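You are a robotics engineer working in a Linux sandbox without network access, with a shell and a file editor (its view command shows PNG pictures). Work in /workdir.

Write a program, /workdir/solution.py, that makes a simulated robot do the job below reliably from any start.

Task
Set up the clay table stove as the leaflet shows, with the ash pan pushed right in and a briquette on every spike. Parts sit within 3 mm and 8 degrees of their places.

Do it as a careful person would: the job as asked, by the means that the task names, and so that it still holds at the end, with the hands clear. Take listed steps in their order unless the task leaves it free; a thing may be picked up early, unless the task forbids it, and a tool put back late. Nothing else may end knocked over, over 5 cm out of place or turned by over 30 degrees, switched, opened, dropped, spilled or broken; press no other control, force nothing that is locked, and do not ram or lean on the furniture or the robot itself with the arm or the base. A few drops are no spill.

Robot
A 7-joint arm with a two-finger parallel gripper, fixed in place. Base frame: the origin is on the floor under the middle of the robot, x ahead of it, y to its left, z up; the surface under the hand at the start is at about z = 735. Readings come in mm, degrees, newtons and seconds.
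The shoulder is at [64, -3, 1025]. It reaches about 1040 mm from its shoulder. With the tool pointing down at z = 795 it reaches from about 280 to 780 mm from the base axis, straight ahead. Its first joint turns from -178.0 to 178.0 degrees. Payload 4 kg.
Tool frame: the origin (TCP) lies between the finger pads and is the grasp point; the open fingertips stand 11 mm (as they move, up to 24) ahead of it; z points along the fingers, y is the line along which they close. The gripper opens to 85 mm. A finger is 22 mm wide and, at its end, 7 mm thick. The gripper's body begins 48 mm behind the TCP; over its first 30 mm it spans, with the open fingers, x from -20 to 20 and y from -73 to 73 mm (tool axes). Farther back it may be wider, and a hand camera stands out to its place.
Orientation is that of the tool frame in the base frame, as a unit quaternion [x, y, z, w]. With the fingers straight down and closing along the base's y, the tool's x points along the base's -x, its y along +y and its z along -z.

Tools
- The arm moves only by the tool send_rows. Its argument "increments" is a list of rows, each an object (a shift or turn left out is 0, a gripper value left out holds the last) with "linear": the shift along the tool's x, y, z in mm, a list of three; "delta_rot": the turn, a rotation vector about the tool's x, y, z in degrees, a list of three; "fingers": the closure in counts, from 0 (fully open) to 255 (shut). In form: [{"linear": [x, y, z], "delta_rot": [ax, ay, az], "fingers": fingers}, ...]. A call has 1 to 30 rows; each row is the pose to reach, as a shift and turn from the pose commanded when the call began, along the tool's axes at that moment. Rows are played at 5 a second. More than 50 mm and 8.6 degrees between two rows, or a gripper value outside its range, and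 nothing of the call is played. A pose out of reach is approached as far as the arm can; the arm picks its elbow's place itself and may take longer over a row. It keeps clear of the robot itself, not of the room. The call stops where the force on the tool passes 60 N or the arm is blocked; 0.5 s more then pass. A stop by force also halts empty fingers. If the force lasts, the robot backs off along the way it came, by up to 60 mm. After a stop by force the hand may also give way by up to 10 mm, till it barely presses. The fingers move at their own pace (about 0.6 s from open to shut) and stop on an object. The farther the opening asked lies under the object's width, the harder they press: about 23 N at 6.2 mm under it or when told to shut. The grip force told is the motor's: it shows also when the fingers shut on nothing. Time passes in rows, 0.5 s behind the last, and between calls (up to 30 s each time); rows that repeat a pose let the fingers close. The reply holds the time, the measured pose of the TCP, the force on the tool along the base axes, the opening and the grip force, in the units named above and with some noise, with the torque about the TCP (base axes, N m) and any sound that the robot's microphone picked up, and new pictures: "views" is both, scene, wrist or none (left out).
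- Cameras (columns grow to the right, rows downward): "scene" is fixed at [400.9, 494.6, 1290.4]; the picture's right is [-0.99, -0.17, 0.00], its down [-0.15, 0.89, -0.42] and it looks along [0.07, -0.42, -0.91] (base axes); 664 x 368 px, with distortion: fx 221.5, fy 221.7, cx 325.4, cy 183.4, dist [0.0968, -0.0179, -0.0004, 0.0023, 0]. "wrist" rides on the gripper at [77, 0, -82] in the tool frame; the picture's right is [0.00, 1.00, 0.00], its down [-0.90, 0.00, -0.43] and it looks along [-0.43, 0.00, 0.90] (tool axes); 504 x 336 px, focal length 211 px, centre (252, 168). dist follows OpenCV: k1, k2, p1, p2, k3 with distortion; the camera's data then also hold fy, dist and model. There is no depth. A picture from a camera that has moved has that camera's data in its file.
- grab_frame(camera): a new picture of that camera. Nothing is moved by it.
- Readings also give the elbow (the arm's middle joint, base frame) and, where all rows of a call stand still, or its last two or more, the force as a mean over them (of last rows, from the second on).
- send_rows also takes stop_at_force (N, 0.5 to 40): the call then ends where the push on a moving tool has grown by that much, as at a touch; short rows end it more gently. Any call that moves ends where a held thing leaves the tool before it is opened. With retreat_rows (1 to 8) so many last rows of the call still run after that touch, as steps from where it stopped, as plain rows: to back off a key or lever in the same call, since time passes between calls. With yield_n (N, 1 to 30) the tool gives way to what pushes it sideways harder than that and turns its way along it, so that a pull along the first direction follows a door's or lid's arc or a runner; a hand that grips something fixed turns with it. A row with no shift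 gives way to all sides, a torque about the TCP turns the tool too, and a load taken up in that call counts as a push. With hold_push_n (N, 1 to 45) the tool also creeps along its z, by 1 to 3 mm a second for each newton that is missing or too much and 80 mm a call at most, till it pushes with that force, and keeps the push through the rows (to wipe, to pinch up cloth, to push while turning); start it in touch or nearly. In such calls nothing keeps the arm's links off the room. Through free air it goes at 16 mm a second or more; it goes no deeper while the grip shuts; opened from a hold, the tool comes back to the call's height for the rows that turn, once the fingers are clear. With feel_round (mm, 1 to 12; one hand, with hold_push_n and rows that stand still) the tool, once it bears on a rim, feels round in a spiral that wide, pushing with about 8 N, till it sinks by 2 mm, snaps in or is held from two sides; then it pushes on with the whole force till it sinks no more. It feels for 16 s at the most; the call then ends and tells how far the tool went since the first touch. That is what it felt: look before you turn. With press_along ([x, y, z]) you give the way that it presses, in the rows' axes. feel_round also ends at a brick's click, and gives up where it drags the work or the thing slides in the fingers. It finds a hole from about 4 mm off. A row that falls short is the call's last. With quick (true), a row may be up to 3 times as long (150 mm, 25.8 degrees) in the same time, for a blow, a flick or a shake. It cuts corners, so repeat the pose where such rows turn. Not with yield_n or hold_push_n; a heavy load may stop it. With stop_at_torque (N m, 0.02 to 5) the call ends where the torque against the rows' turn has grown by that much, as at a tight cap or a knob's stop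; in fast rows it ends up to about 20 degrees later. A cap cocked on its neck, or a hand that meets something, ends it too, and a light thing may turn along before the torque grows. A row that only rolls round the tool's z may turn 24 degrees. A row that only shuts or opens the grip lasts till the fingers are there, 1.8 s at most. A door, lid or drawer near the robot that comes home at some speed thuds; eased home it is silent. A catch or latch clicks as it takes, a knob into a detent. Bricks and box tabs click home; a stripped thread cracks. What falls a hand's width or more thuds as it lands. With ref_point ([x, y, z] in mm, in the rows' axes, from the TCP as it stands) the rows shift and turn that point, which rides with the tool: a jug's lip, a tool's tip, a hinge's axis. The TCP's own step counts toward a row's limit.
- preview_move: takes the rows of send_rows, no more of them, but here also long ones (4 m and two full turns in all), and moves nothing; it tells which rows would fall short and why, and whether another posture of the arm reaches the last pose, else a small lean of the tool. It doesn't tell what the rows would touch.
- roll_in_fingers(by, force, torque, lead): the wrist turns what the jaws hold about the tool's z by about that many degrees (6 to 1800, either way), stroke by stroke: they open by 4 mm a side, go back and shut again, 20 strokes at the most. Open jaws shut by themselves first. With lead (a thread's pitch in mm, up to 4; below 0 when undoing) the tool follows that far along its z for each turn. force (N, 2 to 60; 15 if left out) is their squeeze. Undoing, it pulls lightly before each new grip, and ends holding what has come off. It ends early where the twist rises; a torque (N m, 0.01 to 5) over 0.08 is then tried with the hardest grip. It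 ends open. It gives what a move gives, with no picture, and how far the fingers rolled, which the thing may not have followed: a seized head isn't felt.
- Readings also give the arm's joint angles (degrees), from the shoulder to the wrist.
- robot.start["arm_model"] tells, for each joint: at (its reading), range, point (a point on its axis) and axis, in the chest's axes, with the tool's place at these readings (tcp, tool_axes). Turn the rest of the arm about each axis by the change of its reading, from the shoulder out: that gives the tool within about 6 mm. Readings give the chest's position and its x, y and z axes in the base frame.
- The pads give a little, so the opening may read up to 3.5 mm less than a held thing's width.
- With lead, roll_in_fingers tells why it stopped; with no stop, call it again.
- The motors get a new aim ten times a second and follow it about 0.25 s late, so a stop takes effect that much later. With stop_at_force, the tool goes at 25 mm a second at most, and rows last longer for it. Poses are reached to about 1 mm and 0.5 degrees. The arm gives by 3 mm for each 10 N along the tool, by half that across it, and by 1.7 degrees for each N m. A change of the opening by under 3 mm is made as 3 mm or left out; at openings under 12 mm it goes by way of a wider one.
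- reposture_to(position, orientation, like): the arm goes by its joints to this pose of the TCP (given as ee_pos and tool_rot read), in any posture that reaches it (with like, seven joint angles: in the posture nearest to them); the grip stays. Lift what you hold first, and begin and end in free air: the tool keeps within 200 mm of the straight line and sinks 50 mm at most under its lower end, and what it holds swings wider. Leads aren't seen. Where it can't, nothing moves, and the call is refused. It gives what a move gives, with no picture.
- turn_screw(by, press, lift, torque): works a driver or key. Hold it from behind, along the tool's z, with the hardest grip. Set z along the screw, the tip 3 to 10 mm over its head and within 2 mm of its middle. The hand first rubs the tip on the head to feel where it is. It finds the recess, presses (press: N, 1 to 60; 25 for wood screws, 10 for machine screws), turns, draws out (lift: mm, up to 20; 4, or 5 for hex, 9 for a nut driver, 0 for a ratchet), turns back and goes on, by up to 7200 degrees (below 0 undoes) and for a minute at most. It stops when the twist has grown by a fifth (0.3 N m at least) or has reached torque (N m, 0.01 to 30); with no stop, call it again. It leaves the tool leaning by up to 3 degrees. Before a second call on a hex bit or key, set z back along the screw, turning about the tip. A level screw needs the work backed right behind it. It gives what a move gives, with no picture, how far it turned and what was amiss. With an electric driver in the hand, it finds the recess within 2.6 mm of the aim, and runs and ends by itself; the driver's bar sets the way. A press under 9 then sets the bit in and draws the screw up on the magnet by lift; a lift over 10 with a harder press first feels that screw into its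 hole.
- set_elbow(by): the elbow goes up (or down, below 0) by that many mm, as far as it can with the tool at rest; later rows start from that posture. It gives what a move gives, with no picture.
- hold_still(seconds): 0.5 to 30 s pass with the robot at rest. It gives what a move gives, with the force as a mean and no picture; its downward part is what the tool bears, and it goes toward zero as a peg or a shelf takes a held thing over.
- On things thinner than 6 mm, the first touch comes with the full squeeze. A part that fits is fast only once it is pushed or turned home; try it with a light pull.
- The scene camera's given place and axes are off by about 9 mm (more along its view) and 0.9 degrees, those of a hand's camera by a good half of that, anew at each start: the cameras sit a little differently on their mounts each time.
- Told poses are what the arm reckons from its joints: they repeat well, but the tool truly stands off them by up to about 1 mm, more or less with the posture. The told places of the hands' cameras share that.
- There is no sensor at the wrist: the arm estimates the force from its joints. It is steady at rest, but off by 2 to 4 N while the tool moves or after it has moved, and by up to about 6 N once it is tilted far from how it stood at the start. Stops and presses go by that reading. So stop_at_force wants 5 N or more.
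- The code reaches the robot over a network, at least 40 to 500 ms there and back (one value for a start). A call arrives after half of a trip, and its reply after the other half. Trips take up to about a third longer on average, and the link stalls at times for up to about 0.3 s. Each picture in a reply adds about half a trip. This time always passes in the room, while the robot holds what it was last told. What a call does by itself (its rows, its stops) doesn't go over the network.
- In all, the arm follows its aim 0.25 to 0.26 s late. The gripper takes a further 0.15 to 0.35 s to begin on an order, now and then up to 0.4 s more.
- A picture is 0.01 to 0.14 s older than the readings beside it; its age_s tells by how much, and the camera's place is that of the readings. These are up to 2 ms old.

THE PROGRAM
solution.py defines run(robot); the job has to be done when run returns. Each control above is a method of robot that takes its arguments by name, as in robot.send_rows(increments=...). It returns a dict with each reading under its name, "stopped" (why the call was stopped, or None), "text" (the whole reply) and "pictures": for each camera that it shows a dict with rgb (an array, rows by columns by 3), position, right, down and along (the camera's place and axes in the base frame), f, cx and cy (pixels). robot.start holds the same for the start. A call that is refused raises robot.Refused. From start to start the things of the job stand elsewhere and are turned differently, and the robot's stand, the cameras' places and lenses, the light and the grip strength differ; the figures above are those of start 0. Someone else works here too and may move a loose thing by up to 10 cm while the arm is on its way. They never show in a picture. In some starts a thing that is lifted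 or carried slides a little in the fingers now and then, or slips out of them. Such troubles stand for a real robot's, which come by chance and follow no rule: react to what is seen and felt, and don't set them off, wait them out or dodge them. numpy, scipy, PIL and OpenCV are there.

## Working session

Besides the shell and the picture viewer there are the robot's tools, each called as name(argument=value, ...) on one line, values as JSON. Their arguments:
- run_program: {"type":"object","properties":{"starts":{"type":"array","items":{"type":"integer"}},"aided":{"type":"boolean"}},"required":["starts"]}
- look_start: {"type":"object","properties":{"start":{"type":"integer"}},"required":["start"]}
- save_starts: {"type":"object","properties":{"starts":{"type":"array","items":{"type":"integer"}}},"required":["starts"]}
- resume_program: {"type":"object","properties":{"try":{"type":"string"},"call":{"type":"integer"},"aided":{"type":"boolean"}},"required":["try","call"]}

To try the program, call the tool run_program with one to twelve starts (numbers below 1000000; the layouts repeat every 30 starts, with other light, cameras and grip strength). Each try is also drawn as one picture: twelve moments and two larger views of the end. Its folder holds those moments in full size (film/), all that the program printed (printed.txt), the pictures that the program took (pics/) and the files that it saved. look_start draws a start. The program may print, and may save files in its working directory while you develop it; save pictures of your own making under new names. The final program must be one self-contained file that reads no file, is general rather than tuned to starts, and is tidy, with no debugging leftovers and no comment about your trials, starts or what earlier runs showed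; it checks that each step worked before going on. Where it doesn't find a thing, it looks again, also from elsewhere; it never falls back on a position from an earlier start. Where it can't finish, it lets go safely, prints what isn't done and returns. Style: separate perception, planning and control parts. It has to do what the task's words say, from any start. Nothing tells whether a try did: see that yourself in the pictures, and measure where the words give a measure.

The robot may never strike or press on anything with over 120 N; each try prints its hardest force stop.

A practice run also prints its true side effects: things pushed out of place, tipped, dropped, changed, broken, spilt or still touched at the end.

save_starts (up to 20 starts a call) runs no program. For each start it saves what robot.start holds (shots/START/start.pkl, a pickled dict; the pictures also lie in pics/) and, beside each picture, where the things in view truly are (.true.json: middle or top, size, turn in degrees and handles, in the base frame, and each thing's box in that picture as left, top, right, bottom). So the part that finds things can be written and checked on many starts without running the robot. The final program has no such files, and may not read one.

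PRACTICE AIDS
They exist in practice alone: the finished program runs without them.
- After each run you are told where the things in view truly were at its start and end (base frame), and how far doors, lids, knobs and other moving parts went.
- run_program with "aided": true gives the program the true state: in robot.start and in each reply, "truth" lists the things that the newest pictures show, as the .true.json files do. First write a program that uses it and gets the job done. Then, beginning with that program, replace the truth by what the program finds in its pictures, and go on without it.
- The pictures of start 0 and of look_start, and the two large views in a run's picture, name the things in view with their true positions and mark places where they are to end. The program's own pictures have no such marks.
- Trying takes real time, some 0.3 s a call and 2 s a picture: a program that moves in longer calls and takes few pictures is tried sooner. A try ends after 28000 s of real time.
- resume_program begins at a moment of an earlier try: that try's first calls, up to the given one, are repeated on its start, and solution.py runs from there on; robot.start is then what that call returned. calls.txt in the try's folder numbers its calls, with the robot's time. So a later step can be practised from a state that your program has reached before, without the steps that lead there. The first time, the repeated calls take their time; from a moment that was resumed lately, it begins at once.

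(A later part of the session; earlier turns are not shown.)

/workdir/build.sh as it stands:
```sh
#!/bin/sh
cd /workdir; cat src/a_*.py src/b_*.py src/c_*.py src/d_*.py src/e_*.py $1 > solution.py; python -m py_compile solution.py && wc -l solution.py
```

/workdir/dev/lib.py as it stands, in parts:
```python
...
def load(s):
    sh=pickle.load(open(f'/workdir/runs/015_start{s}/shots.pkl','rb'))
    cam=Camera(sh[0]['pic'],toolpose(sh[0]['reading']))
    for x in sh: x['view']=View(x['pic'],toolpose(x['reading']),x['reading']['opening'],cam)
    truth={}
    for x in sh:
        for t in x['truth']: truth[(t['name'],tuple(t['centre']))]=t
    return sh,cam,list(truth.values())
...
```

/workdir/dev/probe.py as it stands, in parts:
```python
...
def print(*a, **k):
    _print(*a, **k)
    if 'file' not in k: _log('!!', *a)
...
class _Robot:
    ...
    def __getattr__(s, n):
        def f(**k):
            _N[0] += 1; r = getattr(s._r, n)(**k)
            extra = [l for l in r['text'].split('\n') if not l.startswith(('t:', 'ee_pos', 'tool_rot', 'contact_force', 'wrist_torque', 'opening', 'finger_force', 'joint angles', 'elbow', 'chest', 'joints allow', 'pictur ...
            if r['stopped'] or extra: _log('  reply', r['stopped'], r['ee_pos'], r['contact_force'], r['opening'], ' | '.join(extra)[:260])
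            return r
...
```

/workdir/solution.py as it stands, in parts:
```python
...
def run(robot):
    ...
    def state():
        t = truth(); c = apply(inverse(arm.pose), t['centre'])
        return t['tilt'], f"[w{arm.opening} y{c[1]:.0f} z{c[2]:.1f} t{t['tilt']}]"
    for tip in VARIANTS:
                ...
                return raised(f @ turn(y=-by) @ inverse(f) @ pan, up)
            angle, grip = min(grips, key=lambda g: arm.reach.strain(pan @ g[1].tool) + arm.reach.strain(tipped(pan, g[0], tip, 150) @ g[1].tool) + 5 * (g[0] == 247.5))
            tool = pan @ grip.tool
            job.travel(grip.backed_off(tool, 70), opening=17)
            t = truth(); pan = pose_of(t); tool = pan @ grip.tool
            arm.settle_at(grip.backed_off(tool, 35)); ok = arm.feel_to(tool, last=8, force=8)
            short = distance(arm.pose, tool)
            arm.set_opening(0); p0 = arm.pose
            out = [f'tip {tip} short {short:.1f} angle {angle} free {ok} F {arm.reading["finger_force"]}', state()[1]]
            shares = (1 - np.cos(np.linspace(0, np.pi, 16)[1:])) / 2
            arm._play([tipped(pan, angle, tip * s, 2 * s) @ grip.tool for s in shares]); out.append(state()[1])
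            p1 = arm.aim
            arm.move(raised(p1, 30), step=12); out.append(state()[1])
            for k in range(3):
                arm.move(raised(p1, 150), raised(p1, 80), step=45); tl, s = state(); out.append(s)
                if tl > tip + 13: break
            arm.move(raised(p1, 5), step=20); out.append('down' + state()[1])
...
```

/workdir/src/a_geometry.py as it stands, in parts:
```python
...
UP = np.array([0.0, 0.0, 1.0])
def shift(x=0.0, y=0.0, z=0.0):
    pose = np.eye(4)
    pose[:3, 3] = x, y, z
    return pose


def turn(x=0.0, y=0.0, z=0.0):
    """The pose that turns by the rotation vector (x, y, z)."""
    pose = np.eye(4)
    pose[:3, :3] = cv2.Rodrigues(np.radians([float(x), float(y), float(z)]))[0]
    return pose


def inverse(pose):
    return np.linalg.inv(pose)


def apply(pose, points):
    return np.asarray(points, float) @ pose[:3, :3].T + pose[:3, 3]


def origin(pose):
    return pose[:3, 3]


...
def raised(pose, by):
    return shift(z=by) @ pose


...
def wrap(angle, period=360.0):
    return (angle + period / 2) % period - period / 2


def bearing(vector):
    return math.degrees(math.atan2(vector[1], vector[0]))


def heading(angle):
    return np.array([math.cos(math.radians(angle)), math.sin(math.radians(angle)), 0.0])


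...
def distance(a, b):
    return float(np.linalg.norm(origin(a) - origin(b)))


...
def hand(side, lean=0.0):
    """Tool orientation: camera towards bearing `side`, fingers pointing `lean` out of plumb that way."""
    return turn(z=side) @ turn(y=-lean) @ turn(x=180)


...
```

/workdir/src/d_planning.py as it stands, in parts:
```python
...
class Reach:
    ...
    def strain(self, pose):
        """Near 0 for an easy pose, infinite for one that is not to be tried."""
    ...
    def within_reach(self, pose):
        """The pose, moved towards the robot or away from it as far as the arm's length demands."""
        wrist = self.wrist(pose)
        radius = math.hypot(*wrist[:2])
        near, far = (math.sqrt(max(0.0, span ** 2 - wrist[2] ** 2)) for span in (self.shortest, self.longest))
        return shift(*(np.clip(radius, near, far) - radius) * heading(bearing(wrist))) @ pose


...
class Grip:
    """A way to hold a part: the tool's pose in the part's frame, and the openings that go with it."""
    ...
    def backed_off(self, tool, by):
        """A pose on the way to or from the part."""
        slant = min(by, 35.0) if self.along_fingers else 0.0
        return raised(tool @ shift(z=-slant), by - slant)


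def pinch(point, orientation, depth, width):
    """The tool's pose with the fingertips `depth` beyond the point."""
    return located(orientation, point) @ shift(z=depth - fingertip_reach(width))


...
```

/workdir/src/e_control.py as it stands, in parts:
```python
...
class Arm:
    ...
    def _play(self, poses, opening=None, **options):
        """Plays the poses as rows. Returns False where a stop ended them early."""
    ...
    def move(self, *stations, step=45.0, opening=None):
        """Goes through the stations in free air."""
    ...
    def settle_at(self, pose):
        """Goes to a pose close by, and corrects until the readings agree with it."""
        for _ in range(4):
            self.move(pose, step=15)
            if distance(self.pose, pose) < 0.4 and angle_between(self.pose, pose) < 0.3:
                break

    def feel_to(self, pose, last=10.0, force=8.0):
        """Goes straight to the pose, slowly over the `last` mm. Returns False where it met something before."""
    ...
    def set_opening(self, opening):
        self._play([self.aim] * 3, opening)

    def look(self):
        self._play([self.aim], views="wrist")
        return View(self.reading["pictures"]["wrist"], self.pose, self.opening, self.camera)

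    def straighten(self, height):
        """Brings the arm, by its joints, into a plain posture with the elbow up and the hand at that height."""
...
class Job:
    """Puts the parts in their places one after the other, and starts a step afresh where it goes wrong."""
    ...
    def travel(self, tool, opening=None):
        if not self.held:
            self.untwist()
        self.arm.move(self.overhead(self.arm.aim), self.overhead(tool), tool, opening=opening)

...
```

run_program(starts=[46], aided=true)

```text
start 46: the program ran to its end; ended at 128 s after 63 calls; force stops 0; side effects: none; picture: runs/031_start46/film.png
truly, at the start (base frame, mm): ash pan middle [490.0, 161.0, 760.0], turned 0.0 degrees; spiked grate middle [652.0, 109.0, 776.0], turned -60.0 degrees; short charcoal briquette middle [455.0, -42.0, 771.0], turned -32.0 degrees; short charcoal briquette middle [545.0, -46.0, 771.0], turned -79.0 degrees; short charcoal briquette middle [615.0, -46.0, 771.0], turned -68.0 degrees; short charcoal briquette middle [685.0, -46.0, 771.0], turned -57.0 degrees; short charcoal briquette middle [470.0, 24.0, 771.0], turned -46.0 degrees; short charcoal briquette middle [538.0, 19.0, 771.0], turned -35.0 degrees; pan rest middle [381.0, 579.0, 748.0], turned 128.0 degrees; pan rest middle [434.0, 482.0, 758.0], turned -144.0 degrees; pan rest middle [372.0, 196.0, 748.0], turned 76.0 degrees; domed grill pan middle [588.0, 649.0, 775.0], turned 0.0 degrees
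truly, at the end (base frame, mm): ash pan middle [490.0, 161.0, 760.0], turned 0.0 degrees; spiked grate middle [652.0, 109.0, 776.0], turned -60.0 degrees; short charcoal briquette middle [455.0, -42.0, 771.0], turned -32.0 degrees; short charcoal briquette middle [545.0, -46.0, 771.0], turned -79.0 degrees; short charcoal briquette middle [615.0, -46.0, 771.0], turned -68.0 degrees; short charcoal briquette middle [685.0, -46.0, 771.0], turned -57.0 degrees; short charcoal briquette middle [470.0, 24.0, 771.0], turned -46.0 degrees; short charcoal briquette middle [538.0, 19.0, 771.0], turned -35.0 degrees; pan rest middle [381.0, 579.0, 748.0], turned 128.0 degrees; pan rest middle [434.0, 482.0, 758.0], turned -144.0 degrees; pan rest middle [372.0, 196.0, 748.0], turned 76.0 degrees; domed grill pan middle [589.0, 649.0, 775.0], turned 0.0 degrees; stove kit board middle [590.0, 344.0, 748.0], turned -90.0 degrees; clay table stove middle [622.0, 344.0, 801.0], turned -90.0 degrees
30 failed the arm fell short of a pose
20 failed the arm fell short of a pose
40 failed the arm fell short of a pose
12 failed the arm fell short of a pose
tip 0 short 0.2 angle 225.0 free True F 21.9 [w6.1 y118 z30.0 t0] [w6.1 y118 z30.0 t0] [w7.6 y116 z42.6 t6] [w13.3 y105 z71.0 t20] down[w6.1 y118 z35.6 t1] [w6.1 y118 z33.9 t0] -2.2
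    left [1. 0. 0.] 0.0 0
```

```bash
cd /workdir; python - <<'E'
import json,glob,math
S=set()
for k in range(30):
    d=json.load(open(f'/workdir/shots/{k}/pics/000_scene.true.json'))
    d=d if isinstance(d,list) else [v for v in d.values() if isinstance(v,list)][0]
    p=[t for t in d if 'grill' in t['name']]; s=[t for t in d if t['name']=='clay table stove']
    print(k, p and (p[0]['centre'][:2],p[0]['yaw'], round(math.hypot(*p[0]['centre'][:2]))), s and s[0]['centre'][:2], end=' | ')
E
cat > dev/exp_pan.py <<'E'

VARIANTS = [35, 25, 15]
def run(robot):
    job = Job(robot); arm = job.arm
    arm.straighten(1075)
    print(arm.reach.upper, arm.reach.fore, arm.reach.hand, arm.reach.shoulder)
    def truth():
        arm.look(); return [t for t in arm.reading['truth'] if 'grill' in t['name']][0]
    t = [t for t in robot.start['truth'] if 'grill' in t['name']][0]
    def pose_of(t): return shift(*t['centre'][:2], 745) @ turn(z=t['yaw'])
    def state():
        t = truth(); c = apply(inverse(arm.pose), t['centre'])
        return t['tilt'], f"[w{arm.opening} y{c[1]:.0f} z{c[2]:.1f} t{t['tilt']}]"
    for tip in VARIANTS:
        try:
            pan = pose_of(t); grips = []
            for angle, way in itertools.product((225,), (1, -1)):
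                o = turn(z=angle) @ turn(y=15) @ hand(90 * way)
                grips.append((angle, Grip(pinch(116 * heading(angle) + [0, 0, 4], o, 0, 4), 4, 17, 17, along_fingers=True)))
            def tipped(pan, angle, by, up=0):
                f = pan @ turn(z=angle) @ shift(x=-118)
                return arm.reach.within_reach(raised(f @ turn(y=-by) @ inverse(f) @ pan @ grip.tool, up))
            angle, grip = min(grips, key=lambda g: arm.reach.strain(pan @ g[1].tool))
            tool = pan @ grip.tool
            job.travel(grip.backed_off(tool, 70), opening=17)
            t = truth(); pan = pose_of(t); tool = pan @ grip.tool
            arm.settle_at(grip.backed_off(tool, 35)); ok = arm.feel_to(tool, last=8, force=8)
            short = distance(arm.pose, tool)
            arm.set_opening(0); p0 = arm.pose
            out = [f'tip {tip} short {short:.1f} angle {angle} free {ok} F {arm.reading["finger_force"]}', state()[1]]
            shares = (1 - np.cos(np.linspace(0, np.pi, 20)[1:])) / 2
            arm._play([tipped(pan, angle, tip * s, 0 * s) for s in shares]); out.append(state()[1])
            p1 = arm.aim
            arm.move(raised(p1, 30), step=12); out.append(state()[1])
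            for k in range(4):
                arm.move(raised(p1, 110), raised(p1, 50), step=(20, 20, 45, 45)[k]); tl, s = state(); out.append(s)
                if tl > tip + 13: break
            arm.move(raised(p1, 5), step=20); out.append('down' + state()[1])
            arm._play([tipped(pan, angle, tip * (1 - s), 5 - 2 * s) for s in shares]); out.append(state()[1])
            print(*out, arm.reading['contact_force'][2])
            arm.feel_to(raised(p0, 0), last=10, force=8); arm.set_opening(17); arm.move(grip.backed_off(arm.aim, 35), step=12); arm.move(grip.backed_off(arm.aim, 35), step=20)
            t0, t = t, truth(); print('    left', np.subtract(t['centre'], t0['centre']), t['yaw'] - t0['yaw'], t['tilt'])
        except Setback as s:
            print(tip, 'failed', s, *out); return
E
./build.sh dev/exp_pan.py
```

```text
0 ([635.0, 660.0], -90.0, 916) [] | 1 ([688.0, 599.0], 0.0, 912) [] | 2 ([713.0, 577.0], -83.0, 917) [] | 3 ([708.0, 576.0], -61.0, 913) [722.0, 194.0] | 4 ([638.0, 499.0], 0.0, 810) [] | 5 ([638.0, 449.0], 0.0, 780) [] | 6 ([638.0, 549.0], 0.0, 842) [672.0, 244.0] | 7 ([584.0, 586.0], 85.0, 827) [622.0, 194.0] | 8 ([638.0, 599.0], 0.0, 875) [672.0, 294.0] | 9 ([588.0, 449.0], 0.0, 740) [622.0, 144.0] | 10 ([613.0, 547.0], -177.0, 822) [622.0, 194.0] | 11 ([638.0, 549.0], 0.0, 842) [672.0, 244.0] | 12 ([638.0, 499.0], 0.0, 810) [672.0, 194.0] | 13 ([588.0, 499.0], 0.0, 771) [622.0, 194.0] | 14 ([584.0, 545.0], -94.0, 799) [] | 15 ([588.0, 649.0], 0.0, 876) [] | 16 ([588.0, 649.0], 0.0, 876) [] | 17 ([588.0, 449.0], 0.0, 740) [622.0, 144.0] | 18 ([618.0, 504.0], -175.0, 797) [] | 19 ([688.0, 499.0], 0.0, 850) [] | 20 ([638.0, 649.0], 0.0, 910) [672.0, 344.0] | 21 ([638.0, 549.0], 0.0, 842) [] | 22 ([646.0, 658.0], -172.0, 922) [] | 23 ([588.0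, 499.0], 0.0, 771) [622.0, 194.0] | 24 ([588.0, 549.0], 0.0, 804) [622.0, 244.0] | 25 ([688.0, 549.0], 0.0, 880) [] | 26 ([647.0, 508.0], -95.0, 823) [] | 27 ([638.0, 549.0], 0.0, 842) [672.0, 244.0] | 28 ([588.0, 449.0], 0.0, 740) [622.0, 144.0] | 29 ([688.0, 399.0], 0.0, 795) [] | 1724 solution.py
```

run_program(starts=[46], aided=true)

```text
start 46: the program ran to its end; ended at 42 s after 16 calls; force stops 0; side effects: mk pan is still touched; picture: runs/032_start46/film.png
truly, at the start (base frame, mm): ash pan middle [490.0, 161.0, 760.0], turned 0.0 degrees; spiked grate middle [652.0, 109.0, 776.0], turned -60.0 degrees; short charcoal briquette middle [455.0, -42.0, 771.0], turned -32.0 degrees; short charcoal briquette middle [545.0, -46.0, 771.0], turned -79.0 degrees; short charcoal briquette middle [615.0, -46.0, 771.0], turned -68.0 degrees; short charcoal briquette middle [685.0, -46.0, 771.0], turned -57.0 degrees; short charcoal briquette middle [470.0, 24.0, 771.0], turned -46.0 degrees; short charcoal briquette middle [538.0, 19.0, 771.0], turned -35.0 degrees; pan rest middle [381.0, 579.0, 748.0], turned 128.0 degrees; pan rest middle [434.0, 482.0, 758.0], turned -144.0 degrees; pan rest middle [372.0, 196.0, 748.0], turned 76.0 degrees; domed grill pan middle [588.0, 649.0, 775.0], turned 0.0 degrees
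truly, at the end (base frame, mm): ash pan middle [490.0, 160.0, 760.0], turned 0.0 degrees; spiked grate middle [652.0, 109.0, 776.0], turned -60.0 degrees; short charcoal briquette middle [455.0, -42.0, 771.0], turned -32.0 degrees; short charcoal briquette middle [545.0, -46.0, 771.0], turned -79.0 degrees; short charcoal briquette middle [615.0, -46.0, 771.0], turned -68.0 degrees; short charcoal briquette middle [685.0, -46.0, 771.0], turned -57.0 degrees; short charcoal briquette middle [470.0, 24.0, 771.0], turned -46.0 degrees; short charcoal briquette middle [538.0, 19.0, 771.0], turned -35.0 degrees; pan rest middle [381.0, 579.0, 748.0], turned 128.0 degrees; pan rest middle [434.0, 482.0, 758.0], turned -144.0 degrees; pan rest middle [372.0, 196.0, 748.0], turned 76.0 degrees; domed grill pan middle [491.0, 524.0, 901.0], turned -7.0 degrees; clay table stove middle [622.0, 344.0, 801.0], turned -90.0 degrees; stove kit board middle [590.0, 344.0, 748.0], turned -90.0 degrees
420.79534217954455 314.4206736205493 309.50006462034867 [6.0100e+01 1.0000e-01 1.0248e+03]
35 failed the arm fell short of a pose tip 35 short 0.3 angle 225 free True F 21.4 [w6.1 y118 z30.1 t0] [w6.1 y118 z30.2 t35] [w6.5 y118 z33.8 t38]
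```

```bash
cd /workdir; for r in 025_start42 025_start46 026_start31 026_start46 027_start46 028_start46; do echo $r; grep -v '^ \|^Trace\|^$' runs/$r/printed.txt | cut -c1-260; done; grep -n 'grill' runs/024_start46/log.txt | grep -v '^[0-9]*:      ' | cut -c1-220 | head -30
```

```text
025_start42
grip -135 15 45
lifted 30 w 6.0 F 23.4 [  -0.7 -117.7   32.6] tilt 2 f [-0.8, -1.3, -4.6] [-0.19, 0.41, -0.18]
lifted 120 w 6.0 F 23.7 [  -0.4 -118.    32.4] tilt 2 f [-1.5, 0.6, -4.6] [-0.62, 0.32, -0.35]
<run_path>.Setback: a move was stopped (stopped in row 12: the held thing left the tool; the commanded pose is now the measured one)
025_start46
<run_path>.Setback: the stove was not found
026_start31
grip -135 15 45 1
lifted 30 w 6.1 F 28.6 [  -0.4 -117.7   37.1] tilt 2 f [0.0, 0.1, -2.4] [-0.37, 0.66, 0.07]
lifted 120 w 6.1 F 28.7 [  -0.3 -118.2   37.1] tilt 2 f [2.0, 0.2, -5.6] [-0.39, 0.63, 0.05]
carried w 6.1 F 28.5 [  -0.4 -118.1   37.6] tilt 2 f [-0.7, -0.1, -3.3] [-0.59, 0.51, 0.0]
back w 6.1 F 28.5 [   0.3 -118.    37.6] tilt 3 f [-1.4, -0.5, -3.5] [-0.22, 0.3, -0.07]
skip
skip
<run_path>.Setback: things are not where they were around the grill pan
026_start46
grip -135 15 45 -1
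lifted 30 w 7.6 F 21.9 [ -0.7 116.2  41.7] tilt 6 f [0.5, 1.0, -6.0] [-0.46, 0.57, 0.05]
lifted 120 w 12.5 F 21.7 [ -0.5 107.2  66.2] tilt 18 f [0.7, -1.1, -5.2] [-0.2, 0.61, -0.01]
carried w 16.3 F 22.0 [-0.3 91.6 90.9] tilt 30 f [-0.8, 0.2, -6.3] [-0.25, 0.45, 0.13]
<run_path>.Setback: a move was stopped (stopped in row 5: the held thing left the tool; the commanded pose is now the measured one)
027_start46
off 0 way 1 depth 4 angle 225.0 free True F 21.6 [w6.1 y-118 z28.9 t0] [w7.6 y-116 z40.1 t6] [w8.7 y-114 z45.6 t8] [w11.0 y-111 z57.0 t14] -5.5
off 0 way -1 depth 4 angle 225.0 free True F 21.1 [w6.1 y118 z28.9 t0] [w7.6 y116 z40.6 t6] [w9.5 y113 z49.5 t10] [w11.0 y110 z57.7 t14] -4.8
off 11.25 way 1 depth 4 angle 258.75 free True F 19.0 [w3.4 y-117 z28.2 t0] [w7.6 y-112 z49.6 t10] [w10.3 y-107 z64.6 t18] -5.5
off 11.25 way -1 depth 4 angle 236.25 free True F 19.1 [w3.4 y117 z28.6 t0] [w8.0 y111 z52.2 t11] [w10.3 y107 z63.4 t17] -6.1
off 0 way 1 depth 0 angle 225.0 free False F 21.3 [w6.1 y-118 z29.0 t0] [w9.9 y-113 z52.8 t11] [w12.9 y-107 z67.3 t19] -4.9
off 0 way -1 depth 0 angle 225.0 free False F 20.8 [w6.1 y119 z29.4 t0] [w8.4 y115 z44.8 t8] [w12.2 y108 z63.6 t16] -6.4
off 11.25 way 1 depth 0 angle 258.75 free False F 18.7 [w3.4 y-117 z29.0 t0] [w9.9 y-107 z63.2 t17] -5.0
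<run_path>.Setback: a move was stopped (stopped in row 8: the held thing left the tool; the commanded pose is now the measured one)
028_start46
loop 0 step 12 slope 15 depth 4 short 0.4 angle 225.0 free True F 21.7 [w6.1 y118 z30.4 t0] [w8.0 y115 z45.2 t7] [w8.0 y115 z46.2 t7] [w7.2 y107 z79.0 t16] -3.3
<run_path>.Setback: a move was stopped (stopped in row 1: the held thing left the tool; the commanded pose is now the measured one)
321:[1607.9 c657] plan ('grill pan', array([588.1, 649.2, 774. ]), 0.5, (array([-14.9,   0.4,   0. ]), 134.93638132494004), 45.092916816238024, 17)
322:[1620.3 c660] follow v178 True grill pan [588.1 648.9 774.1] tilt 0.4 yaw -0.2 sup 0.76/309  ERR [ 0.1 -0.1 -0.9] tt 0
323:[1635.6 c667] DROPPED grill pan 0 5
324:[1635.6 c667] !! grill pan: injected drop
350:[1691.7 c689] plan ('grill pan', array([585.8, 649. , 773.8]), np.float64(0.5), (array([-15.2,   0.1,   0. ]), 135.0348319378298), 45.092916816238024, 17)
351:[1697.6 c691] follow v188 True grill pan [586.2 648.6 773.9] tilt 0.2 yaw -0.1 sup 0.71/308  ERR [ 0.2 -0.4 -1.1] tt 0
352:[1720.4 c701] in hand v189 grill pan sup 0.31/157 slide [-0.4  0.4  0.3] [-0.3 -0.   0.1] w 7.6  ERR [-1.4  1.  25.1] tt 8
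354:[1727.5 c704] in hand v190 grill pan sup 0.51/220 slide [ 0.5 -2.8 21.5] [ 4.6 -0.  -0.2] w 6.8  ERR [-0.  -0.9 -3.1] tt 5
356:[1732.2 c706] in hand v191 grill pan sup 0.48/243 slide [ 0.6 -5.2 13.7] [ 6.6 -0.  -0.8] w 8.4  ERR [ 0.8 -0.3  0.5] tt 8
358:[1743.7 c713] let go grill pan [622.3 344.2 903. ] [1.8, 1.4, 2.3] [50.8, 56.1, -11.7, 48.2, 36.1, 84.3, -19.9]
360:[1762.3 c721] seated v194 grill pan [621.2 343.3 892.2] tilt 5.4 yaw 89.5 sup 0.84/989 moved [-0.9 -0.7 -7.9]  ERR [-0.8  0.3 -1.8] tt 5
362:[1762.3 c721] seated v194 grill pan [621.2 343.3 892.2] tilt 5.4 yaw -90.5 sup 0.84/989 moved [ -1.   -0.9 -10.8]  ERR [-0.8  0.3 -1.8] tt 5
364:[1762.3 c721]    errors grill pan [8.  5.4]
365:[1762.3 c721]    errors grill pan [8.  5.4]
366:[1762.3 c721] plan ('grill pan', array([621.2, 343.3, 892.2]), 0.1, (array([-9.8,  1.3,  0. ]), 44.79583508543772), 45.09291681623804, 17)
368:[1772.6 c725] follow v195 True grill pan [621.6 343.1 892.5] tilt 5.4 yaw 89.6 sup 0.68/297  ERR [-0.4  0.1 -1.5] tt 5
369:[1789.3 c735] in hand v196 grill pan sup 0.57/197 slide [ 0.3 -3.1 12. ] [ 6.  -0.  -0.1] w 7.6  ERR [ 0.1  1.  -1.4] tt 5
371:[1794.4 c738] in hand v197 grill pan sup 0.52/198 slide [-0.3  0.   0.1] [-0.4  0.   0.3] w 8.0  ERR [0.4 0.2 0.1] tt 0
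373:[1801.7 c742] let go grill pan [622.  344.2 900.7] [1.3, 0.4, -2.7] [53.2, 54.1, 2.8, 51.4, 19.3, 77.6, -10.4]
375:[1819.5 c750] seated v200 grill pan [622.9 342.7 891.8] tilt 5.4 yaw 89.9 sup 0.85/999 moved [ 0.8 -1.3 -8.3]  ERR [-0.1 -0.3 -1.2] tt 5
377:[1819.5 c750] seated v200 grill pan [622.9 342.7 891.8] tilt 5.4 yaw 89.9 sup 0.85/999 moved [ 0.9 -1.6 -8.9]  ERR [-0.1 -0.3 -1.2] tt 5
379:[1819.5 c750]    errors grill pan [8.5 5.3]
380:[1819.5 c750]    errors grill pan [8.5 5.3]
381:[1819.5 c750] plan ('grill pan', array([622.9, 342.7, 891.8]), 0.1, (array([-9.8,  1.2,  0. ]), 45.17956291186902), 45.09291681623804, 17)
382:[1824.9 c752] follow v201 True grill pan [623.4 342.7 892.3] tilt 5.3 yaw 90.0 sup 0.67/299  ERR [ 0.4 -0.3 -0.7] tt 5
383:[1840.5 c761] in hand v202 grill pan sup 0.59/194 slide [-0.1 -2.9 11.2] [5.8 0.  0. ] w 7.6  ERR [-0.1  0.8 -1.8] tt 5
385:[1846.4 c764] in hand v203 grill pan sup 0.49/198 slide [-0.3  0.3  0.2] [-0.6 -0.   0.3] w 7.6  ERR [-0.1  0.3 -0.8] tt 0
387:[1857.2 c771] let go grill pan [622.1 345.2 900.5] [1.1, -0.8, -3.8] [50.2, 54.6, -4.7, 50.6, 24.7, 79.1, -13.0]
389:[1875.8 c779] seated v206 grill pan [623.2 342.9 892. ] tilt 5.4 yaw 89.9 sup 0.84/998 moved [ 1.1 -1.1 -8.1]  ERR [ 0.2 -0.1 -1. ] tt 5
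391:[1875.8 c779] seated v206 grill pan [623.2 342.9 892. ] tilt 5.4 yaw 89.9 sup 0.84/998 moved [ 1.1 -2.2 -8.5]  ERR [ 0.2 -0.1 -1. ] tt 5
```

```bash
cd /workdir; cat > dev/exp_pan.py <<'E'

# (lean, height of the lowest corner, offset of that corner along the rim, slope)
VARIANTS = [(35, 4, 0, 15), (35, 4, 5, 15), (25, 4, 0, 15), (45, 4, 0, 15), (0, 7, 11, 15), (0, 5, 11, 15)]
def run(robot):
    job = Job(robot); arm = job.arm
    arm.straighten(1075)
    def truth():
        arm.look(); return [t for t in arm.reading['truth'] if 'grill' in t['name']][0]
    t = [t for t in robot.start['truth'] if 'grill' in t['name']][0]
    def pose_of(t): return shift(*t['centre'][:2], 745) @ turn(z=t['yaw'])
    def state():
        t = truth(); c = apply(inverse(arm.pose @ inverse(grip.tool) @ turn(z=angle)), t['centre'])
        return t['tilt'], f"[w{arm.opening} r{c[0]:.0f} s{c[1]:.0f} z{c[2]:.0f} t{t['tilt']}]"
    for lean, height, off, slope in VARIANTS:
        out = []
        try:
            pan = pose_of(t); grips = []
            for angle, way in itertools.product((225,), (1, -1)):
                o = turn(z=angle) @ turn(y=slope) @ hand(90 * way, lean)
                p = apply(turn(z=angle), [116 + (height - 4) * 0.27, -way * off, height])
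                grips.append((angle, Grip(pinch(p, o, 0, 4) @ shift(x=11), 4, 17, 17, along_fingers=True)))
            angle, grip = min(grips, key=lambda g: arm.reach.strain(pan @ g[1].tool))
            up = lambda tool, by: shift(*by * apply(pan @ turn(z=angle) @ turn(y=15), UP) - by * origin(pan)) @ tool
            tool = pan @ grip.tool
            job.travel(up(tool, 70), opening=17)
            t = truth(); pan = pose_of(t); tool = pan @ grip.tool
            arm.settle_at(up(tool, 35)); ok = arm.feel_to(tool, last=8, force=8)
            short = distance(arm.pose, tool)
            arm.set_opening(0); p0 = arm.pose
            out = [f'{lean, height, off, slope} short {short:.1f} free {ok} F {arm.reading["finger_force"]}', state()[1]]
            arm.move(raised(p0, 30), step=12); out.append(state()[1])
            for k in range(3):
                arm.move(raised(p0, 150), raised(p0, 80), step=45); tl, s = state(); out.append(s)
                if tl > 9: break
            print(*out)
            arm.feel_to(raised(p0, 0), last=10, force=8); arm.set_opening(17); arm.move(up(arm.aim, 35), step=12); arm.move(raised(arm.aim, 35), step=20)
            t0, t = t, truth(); print('    left', np.subtract(t['centre'], t0['centre']), t['yaw'] - t0['yaw'], t['tilt'])
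        except Setback as s:
            print(lean, 'failed', s, *out); arm.set_opening(17); arm.move(raised(arm.aim, 60)); t = truth()
E
./build.sh dev/exp_pan.py
```

```text
1719 solution.py
```

run_program(starts=[46], aided=true)

```text
start 46: the program ran to its end; ended at 229 s after 103 calls; force stops 0; side effects: none; picture: runs/033_start46/film.png
truly, at the start (base frame, mm): ash pan middle [490.0, 161.0, 760.0], turned 0.0 degrees; spiked grate middle [652.0, 109.0, 776.0], turned -60.0 degrees; short charcoal briquette middle [455.0, -42.0, 771.0], turned -32.0 degrees; short charcoal briquette middle [545.0, -46.0, 771.0], turned -79.0 degrees; short charcoal briquette middle [615.0, -46.0, 771.0], turned -68.0 degrees; short charcoal briquette middle [685.0, -46.0, 771.0], turned -57.0 degrees; short charcoal briquette middle [470.0, 24.0, 771.0], turned -46.0 degrees; short charcoal briquette middle [538.0, 19.0, 771.0], turned -35.0 degrees; pan rest middle [381.0, 579.0, 748.0], turned 128.0 degrees; pan rest middle [434.0, 482.0, 758.0], turned -144.0 degrees; pan rest middle [372.0, 196.0, 748.0], turned 76.0 degrees; domed grill pan middle [588.0, 649.0, 775.0], turned 0.0 degrees
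truly, at the end (base frame, mm): ash pan middle [490.0, 161.0, 760.0], turned 0.0 degrees; spiked grate middle [652.0, 109.0, 776.0], turned -60.0 degrees; short charcoal briquette middle [455.0, -42.0, 771.0], turned -32.0 degrees; short charcoal briquette middle [545.0, -46.0, 771.0], turned -79.0 degrees; short charcoal briquette middle [615.0, -46.0, 771.0], turned -68.0 degrees; short charcoal briquette middle [685.0, -46.0, 771.0], turned -57.0 degrees; short charcoal briquette middle [470.0, 24.0, 771.0], turned -46.0 degrees; short charcoal briquette middle [538.0, 19.0, 771.0], turned -35.0 degrees; pan rest middle [381.0, 579.0, 748.0], turned 128.0 degrees; pan rest middle [434.0, 482.0, 758.0], turned -144.0 degrees; pan rest middle [372.0, 196.0, 748.0], turned 76.0 degrees; domed grill pan middle [609.0, 659.0, 775.0], turned -6.0 degrees; clay table stove middle [622.0, 344.0, 801.0], turned -90.0 degrees; stove kit board middle [590.0, 344.0, 748.0], turned -90.0 degrees
(35, 4, 0, 15) short 0.5 free True F 21.4 [w6.8 r0 s-1 z30 t0] [w8.7 r0 s3 z15 t7] [w5.3 r-1 s-4 z-20 t16]
    left [7. 1. 0.] -3.0 0
(35, 4, 5, 15) short 0.6 free True F 21.3 [w6.5 r1 s6 z30 t0] [w7.6 r0 s10 z15 t7] [w10.6 r2 s12 z-5 t16]
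    left [ 4. -4.  0.] -4.0 0
(25, 4, 0, 15) short 0.4 free True F 21.7 [w6.8 r1 s-3 z29 t0] [w8.4 r-1 s-3 z14 t7] [w12.9 r3 s-7 z-15 t20]
    left [-1.  5.  0.] 4.0 0
(45, 4, 0, 15) short 0.7 free True F 21.3 [w6.8 r0 s4 z28 t0] [w8.4 r0 s6 z13 t7] [w12.5 r3 s6 z-13 t19]
    left [ 1. -1.  0.] -2.0 0
(0, 7, 11, 15) short 0.4 free True F 21.4 [w6.1 r0 s-1 z29 t0] [w8.0 r-0 s-0 z13 t7] [w6.8 r-1 s-1 z-21 t16]
    left [4. 4. 0.] 1.0 0
0 failed a move was stopped (stopped in row 4: the held thing left the tool; the commanded pose is now the measured one) (0, 5, 11, 15) short 0.7 free True F 21.4 [w6.1 r0 s1 z29 t0] [w8.4 r-1 s2 z14 t7]
```

```bash
cd /workdir; cat > dev/exp_pan.py <<'E'

def run(robot):
    job = Job(robot); arm = job.arm
    arm.straighten(1075)
    def truth():
        arm.look(); return [t for t in arm.reading['truth'] if 'grill' in t['name']][0]
    t = [t for t in robot.start['truth'] if 'grill' in t['name']][0]
    def pose_of(t): return shift(*t['centre'][:2], 745) @ turn(z=t['yaw'])
    def state():
        t = truth(); return f"[w{arm.opening} t{t['tilt']}]"
    pan = pose_of(t); grips = []
    for angle, way in itertools.product(np.r_[45:136:22.5, 225:316:22.5], (1, -1)):
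        o = turn(z=angle) @ turn(y=15) @ hand(90 * way)
        grips.append(Grip(pinch(116 * heading(angle) + [0, 0, 4], o, 0, 4), 4, 17, 17, along_fingers=True))
    grip = min(grips, key=lambda g: arm.reach.strain(pan @ g.tool) + abs(wrap(bearing(apply(pan, origin(g.tool)) - origin(pan)) - 200)) / 30)
    job.travel(grip.backed_off(pan @ grip.tool, 70), opening=17)
    t = truth(); pan = pose_of(t); tool = pan @ grip.tool
    arm.settle_at(grip.backed_off(tool, 35)); ok = arm.feel_to(tool, last=8, force=8)
    arm.set_opening(0); p0 = arm.pose
    out = [f'free {ok} F {arm.reading["finger_force"]}', state()]
    try:
        arm.move(raised(p0, 30), step=12); out.append(state())
        arm.move(raised(p0, 150), raised(p0, 80), step=45); out.append(state())
    except Setback as s: out.append(str(s)[:60])
    print(*out)
E
./build.sh dev/exp_pan.py
```

```text
1705 solution.py
```

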